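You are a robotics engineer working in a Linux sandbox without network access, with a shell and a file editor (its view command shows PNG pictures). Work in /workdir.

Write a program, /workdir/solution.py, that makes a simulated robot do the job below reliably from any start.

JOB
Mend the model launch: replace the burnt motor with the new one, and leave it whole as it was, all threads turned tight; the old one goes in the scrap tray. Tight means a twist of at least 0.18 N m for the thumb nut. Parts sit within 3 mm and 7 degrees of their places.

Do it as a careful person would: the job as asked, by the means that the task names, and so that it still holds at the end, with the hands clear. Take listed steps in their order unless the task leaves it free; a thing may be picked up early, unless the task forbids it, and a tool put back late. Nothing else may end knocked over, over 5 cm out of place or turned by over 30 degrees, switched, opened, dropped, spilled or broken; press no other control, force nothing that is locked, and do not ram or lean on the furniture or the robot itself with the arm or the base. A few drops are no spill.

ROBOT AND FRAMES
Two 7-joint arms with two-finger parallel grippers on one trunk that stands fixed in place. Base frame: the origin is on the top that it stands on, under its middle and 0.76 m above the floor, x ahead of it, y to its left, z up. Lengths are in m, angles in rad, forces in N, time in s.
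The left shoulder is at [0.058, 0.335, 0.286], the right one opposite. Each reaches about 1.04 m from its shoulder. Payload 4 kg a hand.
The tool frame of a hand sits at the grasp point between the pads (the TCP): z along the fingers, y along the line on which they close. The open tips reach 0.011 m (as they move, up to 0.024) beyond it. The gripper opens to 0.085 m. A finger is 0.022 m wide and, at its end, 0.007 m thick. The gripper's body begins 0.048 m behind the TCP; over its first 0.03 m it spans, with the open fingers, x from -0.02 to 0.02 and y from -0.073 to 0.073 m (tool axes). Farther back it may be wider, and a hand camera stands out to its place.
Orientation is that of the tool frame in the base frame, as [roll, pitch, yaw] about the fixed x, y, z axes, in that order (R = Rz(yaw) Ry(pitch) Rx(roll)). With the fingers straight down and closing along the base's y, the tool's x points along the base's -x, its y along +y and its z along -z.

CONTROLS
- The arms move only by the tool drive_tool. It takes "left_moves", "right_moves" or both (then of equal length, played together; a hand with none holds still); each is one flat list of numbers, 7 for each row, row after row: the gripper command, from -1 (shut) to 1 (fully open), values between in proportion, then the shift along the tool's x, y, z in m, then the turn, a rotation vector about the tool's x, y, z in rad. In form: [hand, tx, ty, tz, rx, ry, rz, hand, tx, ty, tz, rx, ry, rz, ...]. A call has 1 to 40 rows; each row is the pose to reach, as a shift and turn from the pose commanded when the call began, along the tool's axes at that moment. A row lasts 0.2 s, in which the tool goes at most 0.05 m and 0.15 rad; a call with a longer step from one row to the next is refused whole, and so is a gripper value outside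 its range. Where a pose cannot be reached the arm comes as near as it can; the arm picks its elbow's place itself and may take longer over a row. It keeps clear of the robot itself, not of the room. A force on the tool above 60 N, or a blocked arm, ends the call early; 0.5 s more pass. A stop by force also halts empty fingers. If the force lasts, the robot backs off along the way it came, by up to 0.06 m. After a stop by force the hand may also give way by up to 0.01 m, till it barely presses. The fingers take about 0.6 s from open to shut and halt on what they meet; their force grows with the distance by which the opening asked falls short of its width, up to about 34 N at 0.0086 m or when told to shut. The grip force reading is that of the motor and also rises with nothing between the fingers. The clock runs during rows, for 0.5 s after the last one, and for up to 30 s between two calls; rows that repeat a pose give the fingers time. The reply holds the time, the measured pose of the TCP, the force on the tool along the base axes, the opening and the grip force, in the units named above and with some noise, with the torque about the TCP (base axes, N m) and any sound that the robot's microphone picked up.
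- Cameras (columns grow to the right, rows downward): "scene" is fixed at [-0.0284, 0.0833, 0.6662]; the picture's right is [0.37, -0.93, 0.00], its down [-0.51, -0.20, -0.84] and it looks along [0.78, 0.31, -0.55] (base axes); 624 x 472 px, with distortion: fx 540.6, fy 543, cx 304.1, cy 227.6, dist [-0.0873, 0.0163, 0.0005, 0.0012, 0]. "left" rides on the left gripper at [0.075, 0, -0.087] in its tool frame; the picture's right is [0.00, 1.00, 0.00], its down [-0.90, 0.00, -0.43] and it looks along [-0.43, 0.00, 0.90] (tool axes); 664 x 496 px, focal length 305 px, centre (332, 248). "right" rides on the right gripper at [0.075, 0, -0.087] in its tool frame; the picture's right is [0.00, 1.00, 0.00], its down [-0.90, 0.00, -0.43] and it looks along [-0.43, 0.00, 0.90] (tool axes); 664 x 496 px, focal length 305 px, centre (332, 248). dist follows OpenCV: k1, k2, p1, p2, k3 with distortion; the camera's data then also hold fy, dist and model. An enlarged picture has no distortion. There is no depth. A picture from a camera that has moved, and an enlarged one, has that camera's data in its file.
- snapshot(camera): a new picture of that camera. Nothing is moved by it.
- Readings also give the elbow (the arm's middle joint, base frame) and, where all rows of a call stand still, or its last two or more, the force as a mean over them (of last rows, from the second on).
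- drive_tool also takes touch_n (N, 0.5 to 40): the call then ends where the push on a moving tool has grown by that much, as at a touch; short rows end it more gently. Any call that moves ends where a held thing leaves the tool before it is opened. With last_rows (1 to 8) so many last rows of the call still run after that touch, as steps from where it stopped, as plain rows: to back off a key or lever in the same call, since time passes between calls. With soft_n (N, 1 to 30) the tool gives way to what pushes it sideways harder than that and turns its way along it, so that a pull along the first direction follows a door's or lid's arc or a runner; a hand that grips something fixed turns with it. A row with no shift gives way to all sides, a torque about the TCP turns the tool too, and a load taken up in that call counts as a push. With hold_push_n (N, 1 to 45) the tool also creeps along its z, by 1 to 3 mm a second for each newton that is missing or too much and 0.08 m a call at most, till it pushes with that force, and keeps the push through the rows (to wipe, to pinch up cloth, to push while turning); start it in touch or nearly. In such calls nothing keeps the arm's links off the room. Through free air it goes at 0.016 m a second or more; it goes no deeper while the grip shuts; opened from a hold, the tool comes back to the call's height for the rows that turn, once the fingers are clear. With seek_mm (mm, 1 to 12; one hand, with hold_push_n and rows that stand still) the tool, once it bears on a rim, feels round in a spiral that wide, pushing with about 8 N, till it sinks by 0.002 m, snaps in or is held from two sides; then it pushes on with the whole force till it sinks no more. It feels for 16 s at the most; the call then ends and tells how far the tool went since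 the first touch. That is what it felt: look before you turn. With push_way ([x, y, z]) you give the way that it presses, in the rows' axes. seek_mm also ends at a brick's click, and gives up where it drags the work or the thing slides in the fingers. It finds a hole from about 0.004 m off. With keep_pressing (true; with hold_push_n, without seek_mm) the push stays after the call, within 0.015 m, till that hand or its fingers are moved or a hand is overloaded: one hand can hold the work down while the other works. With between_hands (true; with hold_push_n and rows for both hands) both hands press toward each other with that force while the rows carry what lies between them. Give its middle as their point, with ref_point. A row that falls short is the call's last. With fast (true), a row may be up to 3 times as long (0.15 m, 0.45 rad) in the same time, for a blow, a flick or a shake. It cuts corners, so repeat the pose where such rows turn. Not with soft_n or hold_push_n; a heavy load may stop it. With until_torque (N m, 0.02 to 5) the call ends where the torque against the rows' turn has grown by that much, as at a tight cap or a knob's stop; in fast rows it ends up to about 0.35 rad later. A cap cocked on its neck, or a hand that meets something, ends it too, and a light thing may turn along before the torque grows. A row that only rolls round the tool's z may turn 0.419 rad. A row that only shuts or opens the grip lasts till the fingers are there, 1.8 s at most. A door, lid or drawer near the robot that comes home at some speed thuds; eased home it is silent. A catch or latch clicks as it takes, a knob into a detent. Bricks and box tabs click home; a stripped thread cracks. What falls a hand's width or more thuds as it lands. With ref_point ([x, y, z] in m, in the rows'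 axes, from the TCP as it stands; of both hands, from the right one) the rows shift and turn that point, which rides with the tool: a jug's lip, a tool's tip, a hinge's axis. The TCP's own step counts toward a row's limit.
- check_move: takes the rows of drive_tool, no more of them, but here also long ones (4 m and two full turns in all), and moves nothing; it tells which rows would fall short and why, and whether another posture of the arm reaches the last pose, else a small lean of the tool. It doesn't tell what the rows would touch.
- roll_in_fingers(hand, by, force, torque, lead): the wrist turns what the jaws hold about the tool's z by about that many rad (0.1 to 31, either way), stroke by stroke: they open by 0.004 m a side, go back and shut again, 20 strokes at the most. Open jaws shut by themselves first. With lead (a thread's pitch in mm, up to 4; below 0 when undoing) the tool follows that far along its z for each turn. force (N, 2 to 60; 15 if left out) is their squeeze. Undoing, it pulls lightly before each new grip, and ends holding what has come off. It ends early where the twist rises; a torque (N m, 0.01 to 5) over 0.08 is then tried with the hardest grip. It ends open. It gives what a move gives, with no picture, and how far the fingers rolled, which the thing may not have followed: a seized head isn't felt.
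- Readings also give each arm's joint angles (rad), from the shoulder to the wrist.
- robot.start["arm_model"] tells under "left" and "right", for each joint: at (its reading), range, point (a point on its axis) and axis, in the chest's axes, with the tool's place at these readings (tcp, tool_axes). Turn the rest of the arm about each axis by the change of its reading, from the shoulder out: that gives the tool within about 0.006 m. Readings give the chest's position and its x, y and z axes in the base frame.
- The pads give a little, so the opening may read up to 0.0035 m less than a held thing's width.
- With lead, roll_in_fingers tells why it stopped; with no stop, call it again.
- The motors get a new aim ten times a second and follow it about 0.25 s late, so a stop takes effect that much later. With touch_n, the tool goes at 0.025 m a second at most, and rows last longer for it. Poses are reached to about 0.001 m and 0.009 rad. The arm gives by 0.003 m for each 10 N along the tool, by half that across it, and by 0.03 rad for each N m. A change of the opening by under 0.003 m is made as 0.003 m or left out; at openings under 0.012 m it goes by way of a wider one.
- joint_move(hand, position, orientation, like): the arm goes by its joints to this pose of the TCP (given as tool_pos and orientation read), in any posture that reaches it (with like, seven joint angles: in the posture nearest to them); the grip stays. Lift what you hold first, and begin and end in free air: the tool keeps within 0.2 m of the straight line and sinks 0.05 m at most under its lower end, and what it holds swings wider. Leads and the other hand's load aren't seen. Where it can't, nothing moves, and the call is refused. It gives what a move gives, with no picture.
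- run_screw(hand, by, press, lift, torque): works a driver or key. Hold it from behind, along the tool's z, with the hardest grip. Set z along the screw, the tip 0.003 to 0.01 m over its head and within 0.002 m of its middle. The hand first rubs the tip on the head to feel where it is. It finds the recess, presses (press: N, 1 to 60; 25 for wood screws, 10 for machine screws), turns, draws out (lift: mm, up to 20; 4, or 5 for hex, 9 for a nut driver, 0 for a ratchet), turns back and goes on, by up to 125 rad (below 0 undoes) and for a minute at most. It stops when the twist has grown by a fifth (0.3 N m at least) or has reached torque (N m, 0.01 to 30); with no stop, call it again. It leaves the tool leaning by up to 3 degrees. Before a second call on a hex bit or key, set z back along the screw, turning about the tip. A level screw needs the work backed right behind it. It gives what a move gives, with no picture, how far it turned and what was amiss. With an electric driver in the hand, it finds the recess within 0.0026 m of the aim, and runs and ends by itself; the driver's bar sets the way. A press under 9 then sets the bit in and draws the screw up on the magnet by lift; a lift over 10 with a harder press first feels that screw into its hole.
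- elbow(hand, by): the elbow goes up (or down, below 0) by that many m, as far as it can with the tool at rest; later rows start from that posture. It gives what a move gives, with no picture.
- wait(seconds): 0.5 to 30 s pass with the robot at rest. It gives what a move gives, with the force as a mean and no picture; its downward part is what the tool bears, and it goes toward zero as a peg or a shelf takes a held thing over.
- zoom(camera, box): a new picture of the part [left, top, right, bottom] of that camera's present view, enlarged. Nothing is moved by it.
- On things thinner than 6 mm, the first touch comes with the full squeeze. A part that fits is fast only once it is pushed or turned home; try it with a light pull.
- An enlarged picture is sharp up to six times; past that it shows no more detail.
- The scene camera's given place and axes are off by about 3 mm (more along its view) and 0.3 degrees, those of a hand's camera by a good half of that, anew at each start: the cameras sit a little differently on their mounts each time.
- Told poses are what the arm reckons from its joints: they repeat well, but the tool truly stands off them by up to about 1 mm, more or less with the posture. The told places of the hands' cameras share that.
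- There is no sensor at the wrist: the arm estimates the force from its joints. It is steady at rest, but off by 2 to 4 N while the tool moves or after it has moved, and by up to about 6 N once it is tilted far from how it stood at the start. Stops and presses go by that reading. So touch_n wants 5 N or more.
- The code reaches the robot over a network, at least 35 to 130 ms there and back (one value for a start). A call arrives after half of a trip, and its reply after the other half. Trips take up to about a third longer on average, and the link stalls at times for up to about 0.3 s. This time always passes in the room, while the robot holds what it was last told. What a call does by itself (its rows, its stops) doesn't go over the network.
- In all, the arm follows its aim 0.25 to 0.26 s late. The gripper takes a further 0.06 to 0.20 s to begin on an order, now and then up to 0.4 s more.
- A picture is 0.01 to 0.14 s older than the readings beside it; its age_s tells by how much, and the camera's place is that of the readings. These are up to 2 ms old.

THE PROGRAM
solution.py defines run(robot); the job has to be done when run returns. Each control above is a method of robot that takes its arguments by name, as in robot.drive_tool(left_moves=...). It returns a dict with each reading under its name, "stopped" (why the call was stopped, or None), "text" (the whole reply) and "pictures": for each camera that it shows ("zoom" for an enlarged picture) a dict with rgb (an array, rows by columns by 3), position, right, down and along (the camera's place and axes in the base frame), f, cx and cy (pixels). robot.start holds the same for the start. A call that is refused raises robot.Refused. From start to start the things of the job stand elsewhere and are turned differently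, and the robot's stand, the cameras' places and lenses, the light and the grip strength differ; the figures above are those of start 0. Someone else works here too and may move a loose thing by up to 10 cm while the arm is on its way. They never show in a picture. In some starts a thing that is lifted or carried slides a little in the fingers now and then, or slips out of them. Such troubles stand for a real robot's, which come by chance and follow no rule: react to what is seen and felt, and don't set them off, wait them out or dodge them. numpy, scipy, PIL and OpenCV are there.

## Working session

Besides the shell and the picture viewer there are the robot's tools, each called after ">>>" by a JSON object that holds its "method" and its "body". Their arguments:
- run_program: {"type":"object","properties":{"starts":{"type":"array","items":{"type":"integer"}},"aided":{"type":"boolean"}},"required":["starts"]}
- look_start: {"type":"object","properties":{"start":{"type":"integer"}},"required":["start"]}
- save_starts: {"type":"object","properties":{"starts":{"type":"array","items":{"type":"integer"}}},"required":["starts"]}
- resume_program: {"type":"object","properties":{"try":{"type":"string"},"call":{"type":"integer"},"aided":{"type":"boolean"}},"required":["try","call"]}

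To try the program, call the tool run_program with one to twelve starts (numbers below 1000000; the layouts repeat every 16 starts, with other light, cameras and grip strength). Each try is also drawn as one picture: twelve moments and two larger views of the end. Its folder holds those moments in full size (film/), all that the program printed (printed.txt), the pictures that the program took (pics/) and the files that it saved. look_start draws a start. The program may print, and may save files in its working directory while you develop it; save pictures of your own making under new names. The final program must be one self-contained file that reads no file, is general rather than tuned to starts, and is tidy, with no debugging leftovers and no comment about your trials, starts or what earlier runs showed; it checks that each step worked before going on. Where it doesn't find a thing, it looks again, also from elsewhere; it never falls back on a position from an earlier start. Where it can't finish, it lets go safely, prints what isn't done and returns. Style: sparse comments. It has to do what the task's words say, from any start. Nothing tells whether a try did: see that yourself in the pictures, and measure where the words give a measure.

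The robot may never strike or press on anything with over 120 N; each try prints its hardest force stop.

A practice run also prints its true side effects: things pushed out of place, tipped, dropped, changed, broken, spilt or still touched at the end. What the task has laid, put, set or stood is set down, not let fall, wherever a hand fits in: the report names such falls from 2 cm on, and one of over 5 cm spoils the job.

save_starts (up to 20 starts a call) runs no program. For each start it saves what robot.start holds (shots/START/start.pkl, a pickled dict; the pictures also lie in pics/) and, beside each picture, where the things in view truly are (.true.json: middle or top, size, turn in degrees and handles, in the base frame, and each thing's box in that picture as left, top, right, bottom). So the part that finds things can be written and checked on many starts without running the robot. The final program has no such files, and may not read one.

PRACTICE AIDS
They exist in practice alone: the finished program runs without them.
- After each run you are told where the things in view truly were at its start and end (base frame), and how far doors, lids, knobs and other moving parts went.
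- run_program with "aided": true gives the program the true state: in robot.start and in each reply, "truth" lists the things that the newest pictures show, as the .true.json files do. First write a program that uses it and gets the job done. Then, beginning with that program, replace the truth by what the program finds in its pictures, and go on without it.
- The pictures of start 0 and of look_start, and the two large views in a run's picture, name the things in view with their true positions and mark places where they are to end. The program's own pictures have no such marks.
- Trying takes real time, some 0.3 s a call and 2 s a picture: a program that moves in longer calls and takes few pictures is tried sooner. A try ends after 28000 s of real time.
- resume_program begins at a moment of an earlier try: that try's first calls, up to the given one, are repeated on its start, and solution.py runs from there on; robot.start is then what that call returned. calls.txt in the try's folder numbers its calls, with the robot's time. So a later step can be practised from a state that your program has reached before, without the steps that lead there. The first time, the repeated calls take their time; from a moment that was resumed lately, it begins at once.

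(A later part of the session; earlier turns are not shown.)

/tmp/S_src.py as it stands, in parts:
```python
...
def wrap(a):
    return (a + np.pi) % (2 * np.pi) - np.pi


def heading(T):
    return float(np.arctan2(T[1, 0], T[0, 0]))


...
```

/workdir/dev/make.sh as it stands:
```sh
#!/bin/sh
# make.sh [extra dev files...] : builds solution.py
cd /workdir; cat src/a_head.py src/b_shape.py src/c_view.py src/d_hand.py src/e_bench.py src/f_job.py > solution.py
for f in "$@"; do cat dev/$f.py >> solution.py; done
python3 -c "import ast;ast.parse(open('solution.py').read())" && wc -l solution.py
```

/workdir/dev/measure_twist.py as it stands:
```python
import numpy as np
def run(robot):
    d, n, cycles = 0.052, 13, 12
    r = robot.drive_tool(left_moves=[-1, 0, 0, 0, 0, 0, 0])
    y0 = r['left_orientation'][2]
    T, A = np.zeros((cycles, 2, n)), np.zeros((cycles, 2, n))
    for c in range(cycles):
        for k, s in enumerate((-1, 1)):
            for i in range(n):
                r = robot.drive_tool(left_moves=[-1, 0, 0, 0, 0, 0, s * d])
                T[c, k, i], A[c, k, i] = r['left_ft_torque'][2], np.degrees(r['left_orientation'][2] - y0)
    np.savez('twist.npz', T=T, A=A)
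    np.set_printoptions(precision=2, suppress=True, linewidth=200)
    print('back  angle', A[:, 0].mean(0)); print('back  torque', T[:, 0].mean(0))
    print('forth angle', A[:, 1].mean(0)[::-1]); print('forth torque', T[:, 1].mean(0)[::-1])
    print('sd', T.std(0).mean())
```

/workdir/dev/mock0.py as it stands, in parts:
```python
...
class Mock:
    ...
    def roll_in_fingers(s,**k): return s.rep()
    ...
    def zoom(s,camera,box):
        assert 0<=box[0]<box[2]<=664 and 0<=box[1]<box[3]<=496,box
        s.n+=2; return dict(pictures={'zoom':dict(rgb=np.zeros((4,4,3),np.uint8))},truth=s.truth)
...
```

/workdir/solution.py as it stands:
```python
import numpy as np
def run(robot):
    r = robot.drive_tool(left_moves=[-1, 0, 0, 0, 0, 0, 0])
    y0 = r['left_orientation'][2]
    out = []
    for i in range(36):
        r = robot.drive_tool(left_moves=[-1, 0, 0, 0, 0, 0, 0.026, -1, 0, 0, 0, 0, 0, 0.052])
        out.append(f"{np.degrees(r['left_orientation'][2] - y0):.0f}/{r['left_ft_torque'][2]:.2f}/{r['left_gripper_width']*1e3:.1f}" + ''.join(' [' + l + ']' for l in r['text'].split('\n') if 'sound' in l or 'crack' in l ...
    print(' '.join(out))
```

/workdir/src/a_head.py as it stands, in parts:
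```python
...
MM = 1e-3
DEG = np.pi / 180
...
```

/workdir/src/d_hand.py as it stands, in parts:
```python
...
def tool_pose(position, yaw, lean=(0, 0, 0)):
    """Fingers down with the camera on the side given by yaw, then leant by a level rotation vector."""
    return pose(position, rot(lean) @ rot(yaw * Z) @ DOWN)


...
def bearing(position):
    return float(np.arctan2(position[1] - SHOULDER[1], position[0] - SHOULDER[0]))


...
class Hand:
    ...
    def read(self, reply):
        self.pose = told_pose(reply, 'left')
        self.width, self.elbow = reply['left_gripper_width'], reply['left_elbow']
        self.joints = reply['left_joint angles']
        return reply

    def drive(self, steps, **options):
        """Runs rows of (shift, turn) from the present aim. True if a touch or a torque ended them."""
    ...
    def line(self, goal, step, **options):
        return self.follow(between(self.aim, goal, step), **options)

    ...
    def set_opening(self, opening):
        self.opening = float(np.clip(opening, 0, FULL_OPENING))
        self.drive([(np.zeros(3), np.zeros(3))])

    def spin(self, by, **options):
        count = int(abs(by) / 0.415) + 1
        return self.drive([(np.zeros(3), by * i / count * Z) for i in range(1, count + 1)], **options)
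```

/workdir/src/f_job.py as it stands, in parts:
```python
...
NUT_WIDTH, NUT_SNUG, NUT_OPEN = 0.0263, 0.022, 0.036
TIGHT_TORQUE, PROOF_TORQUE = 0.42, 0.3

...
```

>>> {"method": "resume_program", "body": {"try": "052_start245", "call": 252, "aided": false}}

```text
start 245: the program ran to its end; ended at 648 s after 37 calls; force stops 0; side effects: ln nut is still touched; picture: runs/063_start245/film.png
truly, at the start (base frame, m): launch hull middle [0.731, 0.474, 0.03], turned -4.0 degrees; new motor middle [0.619, 0.332, -0.008], turned -64.0 degrees; motor clamp middle [0.72, 0.475, 0.062], turned -4.0 degrees; thumb nut middle [0.715, 0.475, 0.075], turned -4.0 degrees; burnt motor middle [0.759, 0.472, 0.045], turned -4.0 degrees; scrap tray top [0.747, 0.331, -0.016], turned -178.0 degrees; launch leaflet middle [0.744, 0.757, 0.113], turned -1.0 degrees
truly, at the end (base frame, m): launch hull middle [0.732, 0.474, 0.03], turned -4.0 degrees; new motor middle [0.759, 0.472, 0.045], turned -4.0 degrees; motor clamp middle [0.721, 0.475, 0.062], turned -3.0 degrees; thumb nut middle [0.716, 0.475, 0.075], turned 68.0 degrees; burnt motor middle [0.751, 0.329, -0.004], turned -3.0 degrees; scrap tray top [0.747, 0.331, -0.016], turned -178.0 degrees; scrap tray middle [0.747, 0.331, -0.006], turned -178.0 degrees; launch leaflet middle [0.744, 0.757, 0.113], turned -1.0 degrees; green lead middle [0.994, 0.493, -0.018]; green plug middle [0.994, 0.31, -0.014], turned -180.0 degrees; green plug middle [0.994, 0.676, -0.014], turned 0.0 degrees; blue plug middle [1.107, 0.382, -0.014], turned 90.0 degrees; yellow plug middle [1.104, 0.327, -0.014], turned 90.0 degrees
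-2/0.65/24.8 -5/0.57/25.1 -8/0.69/25.1 -11/0.77/25.1 -14/0.82/25.1 -17/0.96/25.1 -20/0.62/25.7 -23/0.46/26.1 -26/0.40/26.4 -29/0.35/26.4 -32/0.35/26.7 -35/0.31/26.7 -38/0.22/26.7 -41/0.19/26.7 -44/0.18/26.7 -47/0.12/26.4 -51/0.05/26.4 -54/-0.06/26.1 -57/-0.14/25.7 -59/0.04/25.1 -62/0.31/24.8 -65/0.58/25.1 -68/0.45/25.7 -71/0.39/26.1 -74/0.35/26.4 -77/0.33/26.4 -80/0.32/26.7 -83/0.27/26.7 -86/0.27/26.7 -89/0.23/26.7 -92/0.26/26.7 -95/0.25/26.4 -98/0.21/26.4 -101/0.16/26.1 -105/-0.07/25.7 -107/0.20/25.1
```

```bash
cd /workdir && dev/make.sh && cmp solution.py old/solution_v23_clean.py && echo restored; grep -h "roll_in_fingers" runs/051_*/log.txt | cut -c1-520 | head -20; grep -h resists runs/0*/log.txt | awk '{print $NF}' | sort | uniq -c
```

```text
1716 solution.py
restored
 584.9 #272   STOP roll_in_fingers the twist at the wrist rose to the torque asked for [0.7256, 0.4595, 0.0939] [0.1, -0.3, 0.3] [-0.194, 1.077, 0.009, 0.759, -0.014, 1.293, 0.988] fingers rolled: 10.629 | strokes: 6 | stopped: the twist at the wrist rose to the torque asked for
 542.5 #243   STOP roll_in_fingers the twist at the wrist rose to the torque asked for [0.7142, 0.5032, 0.0918] [-1.2, -1.3, 0.6] [-0.183, 1.087, 0.257, 0.752, -0.241, 1.321, 0.152] fingers rolled: 10.332 | strokes: 6 | stopped: the twist at the wrist rose to the torque asked for
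 560.4 #266   STOP roll_in_fingers the twist at the wrist rose to the torque asked for [0.7124, 0.4757, 0.0918] [0.1, 0.0, 0.9] [-0.099, 1.079, 0.37, 0.791, -0.335, 1.325, -0.297] fingers rolled: 9.913 | strokes: 6 | stopped: the twist at the wrist rose to the torque asked for
 577.2 #270   STOP roll_in_fingers None [0.7351, 0.4523, 0.0925] [-0.9, 0.4, 0.9] [-0.267, 1.133, -0.298, 0.674, 0.274, 1.353, 2.482] fingers rolled: 12.008 | strokes: 5
 602.8 #271   STOP roll_in_fingers the twist at the wrist rose to the torque asked for [0.7351, 0.4522, 0.092] [0.1, 0.6, -0.5] [-0.171, 1.114, 0.037, 0.679, -0.035, 1.342, 0.485] fingers rolled: 1.868 | strokes: 3 | stopped: the twist at the wrist rose to the torque asked for
 549.4 #260   STOP roll_in_fingers the twist at the wrist rose to the torque asked for [0.7237, 0.4826, 0.0922] [1.2, 1.0, 0.9] [-0.168, 1.108, 0.209, 0.698, -0.195, 1.353, 0.304] fingers rolled: 10.507 | strokes: 6 | stopped: the twist at the wrist rose to the torque asked for
 528.4 #254   STOP roll_in_fingers the twist at the wrist rose to the torque asked for [0.6835, 0.4542, 0.0936] [0.3, -1.3, -0.8] [-0.269, 0.977, -0.169, 0.993, 0.15, 1.183, 2.112] fingers rolled: 8.831 | strokes: 5 | stopped: the twist at the wrist rose to the torque asked for
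 533.5 #254   STOP roll_in_fingers the twist at the wrist rose to the torque asked for [0.7205, 0.4948, 0.0916] [-0.3, -0.7, 0.5] [-0.218, 1.105, 0.096, 0.703, -0.087, 1.34, 0.881] fingers rolled: 10.769 | strokes: 6 | stopped: the twist at the wrist rose to the torque asked for
 544.9 #251   STOP roll_in_fingers the twist at the wrist rose to the torque asked for [0.7188, 0.4655, 0.0918] [0.2, -0.6, -0.6] [-0.148, 1.077, 0.168, 0.766, -0.148, 1.311, 0.543] fingers rolled: 10.751 | strokes: 6 | stopped: the twist at the wrist rose to the torque asked for
 567.1 #278   STOP roll_in_fingers the twist at the wrist rose to the torque asked for [0.7109, 0.5246, 0.0938] [0.5, 1.0, 0.0] [-0.271, 1.096, 0.066, 0.712, -0.059, 1.337, 1.03] fingers rolled: 10.629 | strokes: 6 | stopped: the twist at the wrist rose to the torque asked for
 531.9 #254   STOP roll_in_fingers None [0.7113, 0.4965, 0.0937] [0.2, 0.7, 0.1] [-0.36, 1.093, -0.333, 0.771, 0.3, 1.307, 2.463] fingers rolled: 12.008 | strokes: 5
 556.4 #255   STOP roll_in_fingers the twist at the wrist rose to the torque asked for [0.7113, 0.4961, 0.0932] [-0.1, 1.3, -0.1] [-0.192, 1.068, 0.185, 0.785, -0.171, 1.299, -0.194] fingers rolled: 0.96 | strokes: 2 | stopped: the twist at the wrist rose to the torque asked for
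 511.6 #251   STOP roll_in_fingers None [0.6951, 0.4631, 0.0929] [0.8, 1.3, 1.7] [-0.347, 1.038, -0.363, 0.906, 0.319, 1.248, 2.426] fingers rolled: 12.008 | strokes: 5
 537.1 #252   STOP roll_in_fingers the twist at the wrist rose to the torque asked for [0.6952, 0.4627, 0.0922] [-2.6, 2.5, 1.2] [-0.195, 0.998, 0.038, 0.937, -0.037, 1.203, 0.548] fingers rolled: 1.885 | strokes: 3 | stopped: the twist at the wrist rose to the torque asked for
 571.6 #278   STOP roll_in_fingers the twist at the wrist rose to the torque asked for [0.7218, 0.4799, 0.0963] [0.4, -1.7, -1.2] [-0.195, 1.093, 0.101, 0.716, -0.096, 1.34, 1.494] fingers rolled: 5.498 | strokes: 4 | stopped: the twist at the wrist rose to the torque asked for
     81 True
```

```bash
cd /workdir && cat > dev/tightdrill.py <<'E'


def run(robot):
    hand = Hand(robot)
    hand.opening = NUT_OPEN
    home, rng = hand.pose, np.random.default_rng(1)
    def yaw():
        r = robot.zoom(camera='left', box=[232, 200, 432, 400])
        return [t['yaw'] for t in r['truth'] if t['name'] == 'thumb nut'][0]
    y0 = yaw()
    def proof(torque, times):
        hand.set_opening(0)
        ok, angles = True, []
        for k in range(times):
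            if k:
                hand.spin(-2 * DEG)
            a = heading(hand.pose)
            ok = hand.drive([(np.zeros(3), i * 1.5 * DEG * Z) for i in range(1, 11)], until_torque=torque)
            angles.append(round(wrap(a - heading(hand.pose)) / DEG, 1))
            if not ok:
                break
        hand.set_opening(NUT_OPEN)
        return ok, angles
    for trial in range(45):
        name, tight, test, times = [('A', 0.42, 0.3, 1), ('B', 0.42, 0.3, 3), ('C', 0.5, 0.35, 1)][trial % 3]
        s = -wrap(heading(hand.pose) - bearing(home[:3, 3]))
        hand.spin(round((100 * DEG - s) / (60 * DEG)) * 60 * DEG + 1e-3)
        hand.set_opening(0)
        hand.spin(-rng.uniform(100, 200) * DEG)
        hand.set_opening(NUT_OPEN)
        hand.line(tool_pose(home[:3, 3] + 0.3 * MM * Z, bearing(home[:3, 3])), 0.003)
        notes = []
        for _ in range(5):
            reply = robot.roll_in_fingers(hand='left', by=12, force=20, lead=1, torque=tight)
            hand.read(reply)
            hand.aim = hand.pose
            if 'torque asked' in reply['text']:
                notes.append(f'roll {wrap((y0 - yaw()) * DEG) / DEG:.0f}')
                ok, angles = proof(test, times)
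                notes.append(f'{ok} {angles}')
                if ok:
                    break
            else:
                notes.append('nostop')
        print(name, f'final {wrap((y0 - yaw()) * DEG) / DEG:.0f}', *notes, flush=True)
E
dev/make.sh tightdrill
```

```text
1761 solution.py
```

>>> {"method": "resume_program", "body": {"try": "052_start246", "call": 269, "aided": true}}

```text
start 246: the program ran to its end; ended at 2128 s after 556 calls; force stops 0; side effects: none; picture: runs/064_start246/film.png
truly, at the start (base frame, m): launch hull middle [0.699, 0.459, 0.03], turned 15.0 degrees; new motor middle [0.612, 0.268, -0.008], turned -159.0 degrees; motor clamp middle [0.688, 0.456, 0.062], turned 15.0 degrees; thumb nut middle [0.683, 0.454, 0.075], turned 15.0 degrees; burnt motor middle [0.725, 0.466, 0.045], turned 15.0 degrees; scrap tray top [0.754, 0.28, -0.016], turned -5.0 degrees
truly, at the end (base frame, m): launch hull middle [0.695, 0.46, 0.03], turned 15.0 degrees; new motor middle [0.721, 0.466, 0.045], turned 15.0 degrees; motor clamp middle [0.684, 0.456, 0.062], turned 14.0 degrees; thumb nut middle [0.679, 0.456, 0.075], turned -124.0 degrees; burnt motor middle [0.762, 0.28, -0.004], turned 1.0 degrees; scrap tray top [0.754, 0.28, -0.016], turned -5.0 degrees; scrap tray middle [0.754, 0.28, -0.006], turned -5.0 degrees; launch leaflet middle [0.736, 0.705, 0.113], turned 3.0 degrees; green lead middle [0.994, 0.443, -0.018]; green plug middle [0.994, 0.626, -0.014], turned 0.0 degrees; green plug middle [0.994, 0.26, -0.014], turned -180.0 degrees
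A final -3 roll -4 True [0.5]
B final -3 roll -1 True [0.9, 0.5, 0.7]
C final 5 roll 5 True [1.5]
A final -1 roll -1 True [1.0]
B final 7 roll 9 True [1.0, 0.8, 0.7]
C final 7 roll 7 True [0.9]
A final -5 roll -5 True [0.9]
B final -5 roll -3 True [0.9, 0.4, 0.4]
C final 5 roll 5 True [0.8]
A final 0 roll 0 True [0.9]
B final -4 roll -2 True [0.9, 0.3, 0.6]
C final 10 roll 10 True [1.2]
A final 5 roll 5 True [1.0]
B final -4 roll -2 True [1.0, 0.7, 0.4]
C final 5 roll 5 True [1.0]
A final 5 roll 4 True [0.2]
B final -3 roll 0 True [0.6, 0.6, 0.7]
C final 8 roll 8 True [1.3]
A final 6 roll 6 True [1.4]
B final 0 roll 2 True [1.0, 0.8, 0.6]
C final 5 roll 4 True [1.1]
A final 2 roll 2 True [0.9]
B final 0 roll 2 True [1.0, 0.6, 0.8]
C final 4 roll 4 True [0.7]
A final -8 roll -9 True [1.0]
B final -2 roll 1 True [0.9, 0.6, 0.4]
C final 6 roll 6 True [1.0]
A final 6 roll 6 True [0.7]
B final 0 roll 2 True [1.0, 0.6, 0.8]
C final 8 roll 8 True [1.5]
A final 4 roll 4 True [1.0]
B final -1 roll 1 True [0.7, 0.8, 0.6]
C final 10 roll 10 True [1.0]
A final 3 roll 3 True [1.0]
B final -2 roll 0 True [1.1, 0.7, 0.7]
C final 7 roll 7 True [0.7]
A final 16 roll 16 True [1.1]
B final -4 roll -2 True [0.9, 0.6, 0.6]
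C final 6 roll 6 True [1.1]
A final -1 roll -1 True [0.9]
B final -3 roll 0 True [1.0, 0.6, 0.6]
C final 5 roll 5 True [1.2]
A final 0 roll 0 True [1.0]
B final 0 roll 2 True [1.0, 0.6, 0.6]
C final 3 roll 3 True [1.1]
```

>>> {"method": "resume_program", "body": {"try": "052_start245", "call": 252, "aided": true}}

```text
start 245: the program ran to its end; ended at 2212 s after 562 calls; force stops 0; side effects: none; picture: runs/065_start245/film.png
truly, at the start (base frame, m): launch hull middle [0.731, 0.474, 0.03], turned -4.0 degrees; new motor middle [0.619, 0.332, -0.008], turned -64.0 degrees; motor clamp middle [0.72, 0.475, 0.062], turned -4.0 degrees; thumb nut middle [0.715, 0.475, 0.075], turned -4.0 degrees; burnt motor middle [0.759, 0.472, 0.045], turned -4.0 degrees; scrap tray top [0.747, 0.331, -0.016], turned -178.0 degrees; launch leaflet middle [0.744, 0.757, 0.113], turned -1.0 degrees
truly, at the end (base frame, m): launch hull middle [0.73, 0.475, 0.03], turned -4.0 degrees; new motor middle [0.757, 0.473, 0.045], turned -4.0 degrees; motor clamp middle [0.719, 0.475, 0.062], turned -6.0 degrees; thumb nut middle [0.714, 0.476, 0.075], turned 81.0 degrees; burnt motor middle [0.751, 0.329, -0.004], turned -3.0 degrees; scrap tray top [0.747, 0.331, -0.016], turned -178.0 degrees; scrap tray middle [0.747, 0.331, -0.006], turned -178.0 degrees; launch leaflet middle [0.744, 0.757, 0.113], turned -1.0 degrees; green lead middle [0.994, 0.493, -0.018]; green plug middle [0.994, 0.31, -0.014], turned -180.0 degrees; green plug middle [0.994, 0.676, -0.014], turned 0.0 degrees; blue plug middle [1.107, 0.382, -0.014], turned 90.0 degrees; yellow plug middle [1.104, 0.327, -0.014], turned 90.0 degrees
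A final -1 roll -1 True [0.7]
B final -3 roll -1 True [0.9, 0.5, 0.7]
C final 8 roll 8 True [0.8]
A final -1 roll -1 True [0.3]
B final -2 roll 0 True [1.0, 0.6, 0.9]
C final 12 roll 12 True [0.9]
A final -2 roll -2 True [0.9]
B final 2 roll 5 True [1.0, 0.8, 0.5]
C final 6 roll 6 True [1.6]
A final 11 roll 11 True [0.8]
B final -2 roll 1 True [0.7, 0.7, 0.8]
C final 11 roll 11 True [1.4]
A final 13 roll 13 True [0.6]
B final -1 roll 1 True [0.9, 0.7, 0.7]
C final 8 roll 8 True [1.1]
A final 2 roll 2 True [0.9]
B final -3 roll -7 False [14.8] roll 0 True [1.0, 0.6, 0.5]
C final 13 roll 13 True [0.9]
A final 14 roll 14 True [0.4]
B final 6 roll 7 True [0.6, 0.8, 0.9]
C final 12 roll 12 True [1.8]
A final 7 roll 7 True [1.0]
B final -2 roll 0 True [1.0, 0.7, 0.6]
C final 8 roll 8 True [0.9]
A final 4 roll 4 True [2.0]
B final 1 roll 3 True [1.0, 0.7, 0.7]
C final 10 roll 10 True [0.9]
A final 13 roll 13 True [0.8]
B final 12 roll 13 True [0.6, 0.7, 1.0]
C final 9 roll 8 True [1.4]
A final 1 roll 1 True [1.1]
B final 2 roll 3 True [1.2, 0.8, 0.9]
C final 12 roll 12 True [1.1]
A final 5 roll 5 True [1.1]
B final 1 roll 3 True [0.6, 0.8, 0.6]
C final 8 nostop roll 8 True [1.1]
A final 0 roll 0 True [1.2]
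B final 5 roll 5 True [2.1, 0.7, 0.6]
C final 8 roll 8 True [0.9]
A final 9 roll 9 True [1.1]
B final 2 roll 4 True [1.4, 0.7, 0.8]
C final 9 roll 9 True [1.8]
A final 1 roll 1 True [0.6]
B final -1 roll 1 True [0.9, 0.4, 0.8]
C final 5 roll 5 True [1.2]
```

>>> {"method": "resume_program", "body": {"try": "052_start247", "call": 335, "aided": true}}

```text
start 247: the program ran to its end; ended at 2342 s after 557 calls; force stops 0; side effects: none; picture: runs/066_start247/film.png
truly, at the start (base frame, m): launch hull middle [0.736, 0.496, 0.03], turned 3.0 degrees; new motor middle [0.624, 0.276, -0.008], turned -105.0 degrees; motor clamp middle [0.725, 0.495, 0.062], turned 3.0 degrees; thumb nut middle [0.72, 0.495, 0.075], turned 3.0 degrees; burnt motor middle [0.764, 0.497, 0.045], turned 3.0 degrees; scrap tray top [0.799, 0.318, -0.016], turned 141.0 degrees; launch leaflet middle [0.754, 0.755, 0.113], turned -1.0 degrees
truly, at the end (base frame, m): launch hull middle [0.733, 0.497, 0.03], turned 4.0 degrees; new motor middle [0.76, 0.498, 0.045], turned 4.0 degrees; motor clamp middle [0.722, 0.495, 0.062], turned 3.0 degrees; thumb nut middle [0.717, 0.496, 0.075], turned -113.0 degrees; burnt motor middle [0.807, 0.317, -0.004], turned -12.0 degrees; scrap tray top [0.799, 0.318, -0.016], turned 141.0 degrees; scrap tray middle [0.799, 0.318, -0.006], turned 141.0 degrees; launch leaflet middle [0.754, 0.755, 0.113], turned -1.0 degrees; green lead middle [0.994, 0.443, -0.018]; green plug middle [0.994, 0.626, -0.014], turned 0.0 degrees; green plug middle [0.994, 0.26, -0.014], turned -180.0 degrees
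A final 1 roll 1 True [1.0]
B final 7 roll 8 True [1.0, 0.9, 0.9]
C final 13 roll 13 True [1.4]
A final 3 roll 3 True [1.0]
B final -2 roll 0 True [1.1, 0.7, 0.8]
C final 9 roll 9 True [1.0]
A final 3 roll 3 True [1.0]
B final -1 roll 1 True [1.0, 0.7, 0.7]
C final 4 roll 4 True [0.8]
A final 10 roll 10 True [1.2]
B final -1 roll 1 True [1.2, 0.7, 0.7]
C final 12 roll 12 True [0.9]
A final 6 roll 6 True [1.0]
B final 3 roll 5 True [1.1, 0.7, 0.6]
C final 11 roll 11 True [0.9]
A final 7 roll 7 True [0.9]
B final 3 roll 4 True [1.8, 0.7, 0.4]
C final 11 roll 11 True [1.7]
A final 3 roll 4 True [1.0]
B final 1 roll 2 True [0.9, 0.7, 0.5]
C final 14 roll 14 True [1.5]
A final 7 roll 7 True [0.9]
B final -1 roll 2 True [0.9, 0.8, 0.7]
C final 9 roll 9 True [1.0]
A final 4 roll 5 True [1.1]
B final -2 roll 0 True [0.9, 0.7, 0.6]
C final 10 roll 10 True [1.2]
A final 8 roll 8 True [1.2]
B final 11 roll 12 True [0.9, 0.8, 0.9]
C final 8 roll 8 True [1.1]
A final 3 roll 3 True [1.0]
B final 1 roll 3 True [1.0, 0.6, 0.6]
C final 11 roll 11 True [0.9]
A final 7 nostop roll 7 True [0.7]
B final 5 roll 7 True [1.0, 0.7, 0.9]
C final 8 roll 8 True [1.1]
A final 1 roll 1 True [1.0]
B final -2 roll 0 True [1.0, 0.6, 0.9]
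C final 10 roll 10 True [0.4]
A final 3 roll 3 True [0.9]
B final 3 roll 4 True [1.0, 0.9, 0.9]
C final 14 roll 14 True [1.0]
A final 2 roll 2 True [1.1]
B final 5 roll 6 True [1.6, 0.7, 0.9]
C final 12 roll 12 True [1.3]
```

```bash
cd /workdir && dev/make.sh && cmp solution.py old/solution_v23_clean.py && echo restored
```

```text
1716 solution.py
restored
```

```bash
cd /workdir && sed -i 's/^TIGHT_TORQUE, PROOF_TORQUE = 0.42, 0.3$/TIGHT_TORQUE, PROOF_TORQUE = 0.5, 0.35/' src/f_job.py && dev/make.sh && diff solution.py old/solution_v23_clean.py; cp solution.py old/solution_v24_clean.py; grep -c "truth\|pickle\|_log\|open(\|DRILL" solution.py; awk 'length>120' solution.py | wc -l; python3 -m pyflakes solution.py 2>&1 | head; grep -n "#" solution.py | grep -v "# ----" | cut -c1-140
```

```text
1716 solution.py
1178c1178
< TIGHT_TORQUE, PROOF_TORQUE = 0.5, 0.35
---
> TIGHT_TORQUE, PROOF_TORQUE = 0.42, 0.3
0
0
python3.13: No module named pyflakes
761:    turns: list              # how it may lie, for a search
762:    mark: int = None         # the colour that gives it away
763:    grips: list = ()         # (cost, closing axis, middle, width)
764:    rests: list = ()         # (grips it then takes to fit it, the side that is up)
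765:    seat: np.ndarray = None  # its place in the boat
766:    twins: list = ()         # turns that leave it the same
767:    play: tuple = (0,)       # shifts along the boat that its seat allows
768:    perch: float = 0         # how far above its seat it rests when loose
769:    lift: float = 0          # how far above that it is free
770:    short: float = 2.7 * MM  # how far short of its rest it may stop and still be in
1174:SLIDE = 12 * MM  # how far a part can slide down the fingers and still be held
```

>>> {"method": "run_program", "body": {"starts": [256,257,258,259,260,261,262,263,264,265,266,267], "aided": false}}

```text
start 256: the program ran to its end; ended at 631 s after 283 calls; force stops 0; side effects: none; picture: runs/067_start256/film.png
truly, at the start (base frame, m): launch hull middle [0.736, 0.475, 0.03], turned -17.0 degrees; new motor middle [0.61, 0.273, -0.008], turned -23.0 degrees; motor clamp middle [0.726, 0.478, 0.062], turned -17.0 degrees; thumb nut middle [0.721, 0.48, 0.075], turned -17.0 degrees; burnt motor middle [0.763, 0.467, 0.045], turned -17.0 degrees; scrap tray top [0.853, 0.287, -0.016], turned -4.0 degrees
truly, at the end (base frame, m): launch hull middle [0.737, 0.476, 0.03], turned -17.0 degrees; new motor middle [0.764, 0.468, 0.045], turned -17.0 degrees; motor clamp middle [0.727, 0.479, 0.062], turned -17.0 degrees; thumb nut middle [0.722, 0.48, 0.075], turned -160.0 degrees; burnt motor middle [0.862, 0.286, -0.004], turned -1.0 degrees; scrap tray top [0.853, 0.287, -0.016], turned -4.0 degrees
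The launch is mended.

start 257: the program ran to its end; ended at 616 s after 269 calls; force stops 0; side effects: none; picture: runs/067_start257/film.png
truly, at the start (base frame, m): launch hull middle [0.724, 0.462, 0.03], turned -17.0 degrees; new motor middle [0.608, 0.295, -0.008], turned 66.0 degrees; motor clamp middle [0.713, 0.465, 0.062], turned -17.0 degrees; thumb nut middle [0.709, 0.467, 0.075], turned -17.0 degrees; burnt motor middle [0.75, 0.454, 0.045], turned -17.0 degrees; scrap tray top [0.834, 0.275, -0.016], turned 12.0 degrees; launch leaflet middle [0.753, 0.753, 0.113], turned -5.0 degrees
truly, at the end (base frame, m): launch hull middle [0.723, 0.462, 0.03], turned -17.0 degrees; new motor middle [0.75, 0.454, 0.045], turned -17.0 degrees; motor clamp middle [0.713, 0.465, 0.062], turned -16.0 degrees; thumb nut middle [0.708, 0.467, 0.075], turned -70.0 degrees; burnt motor middle [0.842, 0.275, -0.004], turned -2.0 degrees; scrap tray top [0.834, 0.275, -0.016], turned 12.0 degrees; launch leaflet middle [0.753, 0.753, 0.113], turned -5.0 degrees
The launch is mended.

start 258: the program ran to its end; ended at 620 s after 273 calls; force stops 0; side effects: none; picture: runs/067_start258/film.png
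truly, at the start (base frame, m): launch hull middle [0.751, 0.453, 0.03], turned 2.0 degrees; new motor middle [0.628, 0.283, -0.008], turned 114.0 degrees; motor clamp middle [0.74, 0.453, 0.062], turned 2.0 degrees; thumb nut middle [0.735, 0.453, 0.075], turned 2.0 degrees; burnt motor middle [0.779, 0.454, 0.045], turned 2.0 degrees; scrap tray top [0.891, 0.291, -0.016], turned -27.0 degrees; launch leaflet middle [0.744, 0.725, 0.113], turned 8.0 degrees
truly, at the end (base frame, m): launch hull middle [0.751, 0.453, 0.03], turned 2.0 degrees; new motor middle [0.779, 0.454, 0.045], turned 1.0 degrees; motor clamp middle [0.74, 0.453, 0.062], turned 2.0 degrees; thumb nut middle [0.735, 0.453, 0.075], turned 56.0 degrees; burnt motor middle [0.899, 0.291, -0.004], turned 1.0 degrees; scrap tray top [0.891, 0.291, -0.016], turned -27.0 degrees; launch leaflet middle [0.744, 0.725, 0.113], turned 8.0 degrees
The launch is mended.

start 259: the program ran to its end; ended at 607 s after 283 calls; force stops 0; side effects: none; picture: runs/067_start259/film.png
truly, at the start (base frame, m): launch hull middle [0.701, 0.457, 0.03], turned -7.0 degrees; new motor middle [0.689, 0.306, -0.008], turned -126.0 degrees; motor clamp middle [0.691, 0.459, 0.062], turned -7.0 degrees; thumb nut middle [0.686, 0.459, 0.075], turned -7.0 degrees; burnt motor middle [0.729, 0.454, 0.045], turned -7.0 degrees; scrap tray top [0.837, 0.274, -0.016], turned -10.0 degrees
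truly, at the end (base frame, m): launch hull middle [0.701, 0.457, 0.03], turned -7.0 degrees; new motor middle [0.729, 0.454, 0.045], turned -7.0 degrees; motor clamp middle [0.69, 0.458, 0.062], turned -7.0 degrees; thumb nut middle [0.685, 0.459, 0.075], turned -31.0 degrees; burnt motor middle [0.844, 0.273, -0.004], turned -7.0 degrees; scrap tray top [0.837, 0.274, -0.016], turned -10.0 degrees
The launch is mended.

start 260: the program ran to its end; ended at 635 s after 280 calls; force stops 0; side effects: none; picture: runs/067_start260/film.png
truly, at the start (base frame, m): launch hull middle [0.74, 0.482, 0.03], turned -2.0 degrees; new motor middle [0.615, 0.357, -0.008], turned 112.0 degrees; motor clamp middle [0.729, 0.482, 0.062], turned -2.0 degrees; thumb nut middle [0.724, 0.482, 0.075], turned -2.0 degrees; burnt motor middle [0.768, 0.481, 0.045], turned -2.0 degrees; scrap tray top [0.761, 0.315, -0.016], turned -63.0 degrees
truly, at the end (base frame, m): launch hull middle [0.74, 0.481, 0.03], turned -1.0 degrees; new motor middle [0.767, 0.481, 0.045], turned -1.0 degrees; motor clamp middle [0.728, 0.482, 0.062], turned -1.0 degrees; thumb nut middle [0.724, 0.481, 0.075], turned -23.0 degrees; burnt motor middle [0.769, 0.315, -0.004], turned -1.0 degrees; scrap tray top [0.761, 0.315, -0.016], turned -63.0 degrees
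The launch is mended.

start 261: the program ran to its end; ended at 653 s after 245 calls; force stops 0; side effects: none; picture: runs/067_start261/film.png
truly, at the start (base frame, m): launch hull middle [0.732, 0.474, 0.03], turned -4.0 degrees; new motor middle [0.62, 0.332, -0.008], turned -64.0 degrees; motor clamp middle [0.721, 0.474, 0.062], turned -4.0 degrees; thumb nut middle [0.716, 0.475, 0.075], turned -4.0 degrees; burnt motor middle [0.759, 0.472, 0.045], turned -4.0 degrees; scrap tray top [0.747, 0.33, -0.016], turned -178.0 degrees; launch leaflet middle [0.744, 0.757, 0.113], turned -1.0 degrees
truly, at the end (base frame, m): launch hull middle [0.732, 0.473, 0.03], turned -4.0 degrees; new motor middle [0.76, 0.472, 0.045], turned -4.0 degrees; motor clamp middle [0.721, 0.474, 0.062], turned -3.0 degrees; thumb nut middle [0.716, 0.474, 0.075], turned -25.0 degrees; burnt motor middle [0.755, 0.33, -0.004], turned -4.0 degrees; scrap tray top [0.747, 0.33, -0.016], turned -178.0 degrees; launch leaflet middle [0.744, 0.757, 0.113], turned -1.0 degrees
The launch is mended.

start 262: the program ran to its end; ended at 654 s after 302 calls; force stops 0; side effects: none; picture: runs/067_start262/film.png
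truly, at the start (base frame, m): launch hull middle [0.699, 0.459, 0.03], turned 15.0 degrees; new motor middle [0.612, 0.268, -0.008], turned -159.0 degrees; motor clamp middle [0.688, 0.456, 0.062], turned 15.0 degrees; thumb nut middle [0.683, 0.454, 0.075], turned 15.0 degrees; burnt motor middle [0.725, 0.466, 0.045], turned 15.0 degrees; scrap tray top [0.754, 0.28, -0.016], turned -5.0 degrees; launch leaflet middle [0.736, 0.705, 0.113], turned 3.0 degrees
truly, at the end (base frame, m): launch hull middle [0.698, 0.458, 0.03], turned 15.0 degrees; new motor middle [0.725, 0.466, 0.045], turned 15.0 degrees; motor clamp middle [0.688, 0.455, 0.062], turned 15.0 degrees; thumb nut middle [0.683, 0.454, 0.075], turned -67.0 degrees; burnt motor middle [0.762, 0.28, -0.004], turned 1.0 degrees; scrap tray top [0.754, 0.28, -0.016], turned -5.0 degrees; launch leaflet middle [0.736, 0.705, 0.113], turned 3.0 degrees
motor clamp: it is not where it was
The launch is mended.

start 263: the program ran to its end; ended at 612 s after 282 calls; force stops 0; side effects: none; picture: runs/067_start263/film.png
truly, at the start (base frame, m): launch hull middle [0.736, 0.496, 0.03], turned 3.0 degrees; new motor middle [0.624, 0.276, -0.008], turned -105.0 degrees; motor clamp middle [0.725, 0.495, 0.062], turned 3.0 degrees; thumb nut middle [0.72, 0.495, 0.075], turned 3.0 degrees; burnt motor middle [0.763, 0.498, 0.045], turned 3.0 degrees; scrap tray top [0.799, 0.318, -0.016], turned 141.0 degrees
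truly, at the end (base frame, m): launch hull middle [0.735, 0.496, 0.03], turned 3.0 degrees; new motor middle [0.764, 0.498, 0.045], turned 3.0 degrees; motor clamp middle [0.725, 0.495, 0.062], turned 4.0 degrees; thumb nut middle [0.72, 0.495, 0.075], turned 71.0 degrees; burnt motor middle [0.806, 0.319, -0.004], turned 4.0 degrees; scrap tray top [0.799, 0.318, -0.016], turned 141.0 degrees
thumb nut: the part slipped out of the fingers
The launch is mended.

start 264: the program ran to its end; ended at 703 s after 301 calls; force stops 0; side effects: none; picture: runs/067_start264/film.png
truly, at the start (base frame, m): launch hull middle [0.74, 0.468, 0.03], turned -7.0 degrees; new motor middle [0.664, 0.3, -0.008], turned 8.0 degrees; motor clamp middle [0.729, 0.47, 0.062], turned -7.0 degrees; thumb nut middle [0.724, 0.47, 0.075], turned -7.0 degrees; burnt motor middle [0.767, 0.465, 0.045], turned -7.0 degrees; scrap tray top [0.821, 0.284, -0.016], turned -155.0 degrees
truly, at the end (base frame, m): launch hull middle [0.74, 0.469, 0.03], turned -8.0 degrees; new motor middle [0.767, 0.465, 0.045], turned -8.0 degrees; motor clamp middle [0.729, 0.47, 0.062], turned -7.0 degrees; thumb nut middle [0.724, 0.471, 0.075], turned -62.0 degrees; burnt motor middle [0.829, 0.283, -0.004], turned -7.0 degrees; scrap tray top [0.821, 0.284, -0.016], turned -155.0 degrees
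thumb nut: the part slipped out of the fingers
burnt motor: the part slipped out of the fingers
The launch is mended.

start 265: the program ran to its end; ended at 637 s after 280 calls; force stops 0; side effects: none; picture: runs/067_start265/film.png
truly, at the start (base frame, m): launch hull middle [0.735, 0.463, 0.03], turned -5.0 degrees; new motor middle [0.68, 0.294, -0.008], turned -90.0 degrees; motor clamp middle [0.724, 0.464, 0.062], turned -5.0 degrees; thumb nut middle [0.719, 0.464, 0.075], turned -5.0 degrees; burnt motor middle [0.763, 0.46, 0.045], turned -5.0 degrees; scrap tray top [0.858, 0.263, -0.016], turned -3.0 degrees
truly, at the end (base frame, m): launch hull middle [0.735, 0.463, 0.03], turned -5.0 degrees; new motor middle [0.762, 0.46, 0.045], turned -6.0 degrees; motor clamp middle [0.724, 0.463, 0.062], turned -6.0 degrees; thumb nut middle [0.719, 0.464, 0.075], turned -179.0 degrees; burnt motor middle [0.866, 0.263, -0.004], turned -5.0 degrees; scrap tray top [0.858, 0.263, -0.016], turned -3.0 degrees
The launch is mended.

start 266: the program ran to its end; ended at 618 s after 280 calls; force stops 0; side effects: none; picture: runs/067_start266/film.png
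truly, at the start (base frame, m): launch hull middle [0.726, 0.519, 0.03], turned -21.0 degrees; new motor middle [0.646, 0.313, -0.008], turned 132.0 degrees; motor clamp middle [0.716, 0.522, 0.062], turned -21.0 degrees; thumb nut middle [0.711, 0.524, 0.075], turned -21.0 degrees; burnt motor middle [0.752, 0.509, 0.045], turned -21.0 degrees; scrap tray top [0.83, 0.326, -0.016], turned 9.0 degrees
truly, at the end (base frame, m): launch hull middle [0.726, 0.519, 0.03], turned -21.0 degrees; new motor middle [0.752, 0.509, 0.045], turned -20.0 degrees; motor clamp middle [0.716, 0.522, 0.062], turned -21.0 degrees; thumb nut middle [0.711, 0.524, 0.075], turned 17.0 degrees; burnt motor middle [0.837, 0.325, -0.004], turned -5.0 degrees; scrap tray top [0.83, 0.326, -0.016], turned 9.0 degrees
The launch is mended.

start 267: the program ran to its end; ended at 649 s after 292 calls; force stops 0; side effects: none; picture: runs/067_start267/film.png
truly, at the start (base frame, m): launch hull middle [0.727, 0.498, 0.03], turned 6.0 degrees; new motor middle [0.861, 0.338, -0.008], turned 107.0 degrees; motor clamp middle [0.716, 0.497, 0.062], turned 6.0 degrees; thumb nut middle [0.711, 0.496, 0.075], turned 6.0 degrees; burnt motor middle [0.755, 0.501, 0.045], turned 6.0 degrees; scrap tray top [0.598, 0.275, -0.016], turned -14.0 degrees; scrap tray middle [0.598, 0.275, -0.006], turned -14.0 degrees
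truly, at the end (base frame, m): launch hull middle [0.726, 0.499, 0.03], turned 6.0 degrees; new motor middle [0.754, 0.501, 0.045], turned 6.0 degrees; motor clamp middle [0.716, 0.498, 0.062], turned 6.0 degrees; thumb nut middle [0.71, 0.497, 0.075], turned -63.0 degrees; burnt motor middle [0.605, 0.274, -0.004], turned -8.0 degrees; scrap tray top [0.598, 0.275, -0.016], turned -14.0 degrees; scrap tray middle [0.598, 0.275, -0.006], turned -14.0 degrees
The launch is mended.
```

```bash
cd /workdir && python3 - <<'E'
import glob, re
from PIL import Image, ImageDraw
tiles=[]
for s in range(256,268):
    d=f'runs/067_start{s}'
    pics=sorted(glob.glob(d+'/pics/*_zoom.png'), key=lambda p:int(re.findall(r'(\d+)_zoom',p)[0]))
    row=Image.new('RGB',(480,180))
    for i,p in enumerate((pics[-4],pics[-1])):
        row.paste(Image.open(p).convert('RGB').resize((240,180)),(240*i,0))
    ImageDraw.Draw(row).text((4,4),str(s),fill=(255,255,0))
    tiles.append(row)
    L=[l.split() for l in open(d+'/calls.txt') if l[0].isdigit()]
    k=max(i for i,l in enumerate(L) if l[3]=='roll_in_fingers')
    print(s,'rolls',sum(l[3]=='roll_in_fingers' for l in L),'proof lasted %.1f s'%(float(L[k+2][1])-float(L[k+1][1])),'resume call',L[k+3][0])
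sheet=Image.new('RGB',(1440,720))
for i,t in enumerate(tiles): sheet.paste(t,(480*(i%3),180*(i//3)))
sheet.save('/tmp/final_sheet.png')
E
```

```text
256 rolls 2 proof lasted 1.1 s resume call 264
257 rolls 2 proof lasted 1.0 s resume call 250
258 rolls 2 proof lasted 1.1 s resume call 254
259 rolls 1 proof lasted 1.2 s resume call 264
260 rolls 2 proof lasted 1.2 s resume call 262
261 rolls 3 proof lasted 1.1 s resume call 226
262 rolls 1 proof lasted 0.9 s resume call 284
263 rolls 1 proof lasted 1.1 s resume call 263
264 rolls 1 proof lasted 1.0 s resume call 282
265 rolls 1 proof lasted 1.1 s resume call 261
266 rolls 2 proof lasted 1.0 s resume call 262
267 rolls 2 proof lasted 1.1 s resume call 273
```

View /tmp/final_sheet.png

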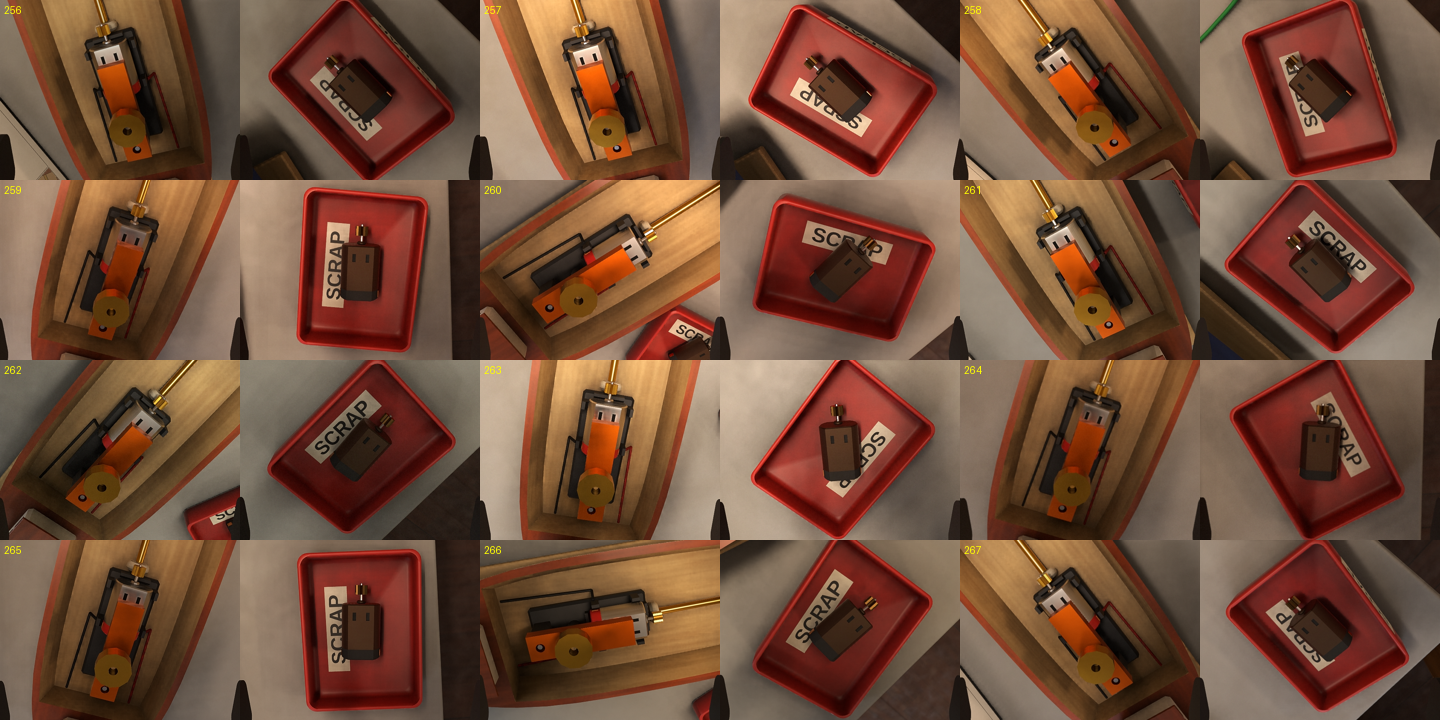

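View /workdir/runs/067_start264/film.png

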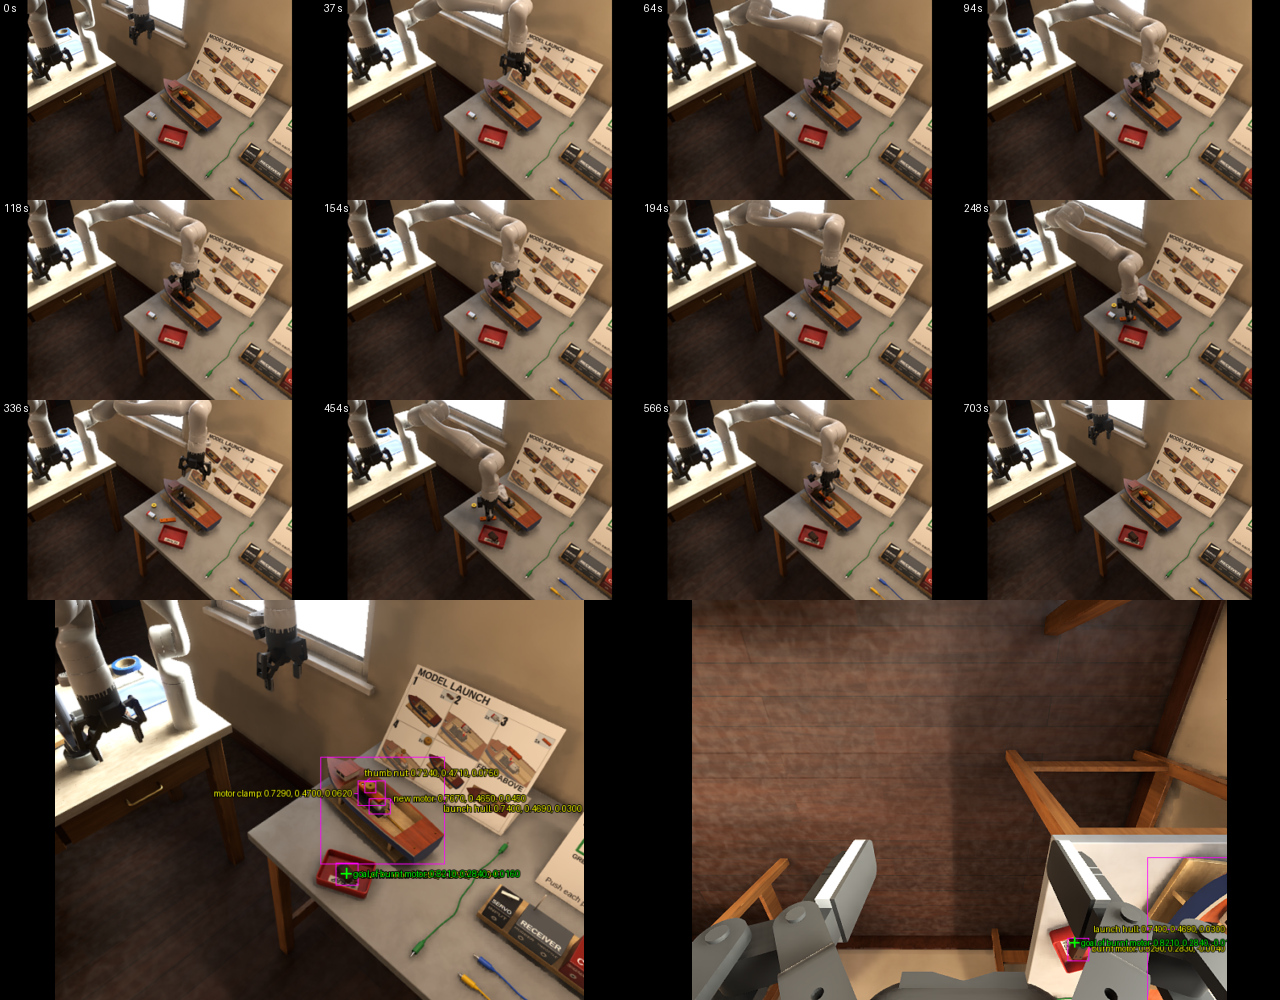

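```bash
cd /workdir && python3 - <<'E'
import glob, re
from PIL import Image, ImageDraw
d='runs/067_start262'
pics=sorted(glob.glob(d+'/pics/*_zoom.png'), key=lambda p:int(re.findall(r'(\d+)_zoom',p)[0]))
print(len(pics))
sheet=Image.new('RGB',(1440,1080))
for i,p in enumerate(pics[5:69]):
    t=Image.open(p).convert('RGB').resize((180,135)); ImageDraw.Draw(t).text((3,3),re.findall(r'(\d+)_zoom',p)[0],fill=(255,255,0))
    sheet.paste(t,(180*(i%8),135*(i//8)))
sheet.save('/tmp/s262.png')
E
cp dev/measure_twist.py solution.py
```

```text
60
```

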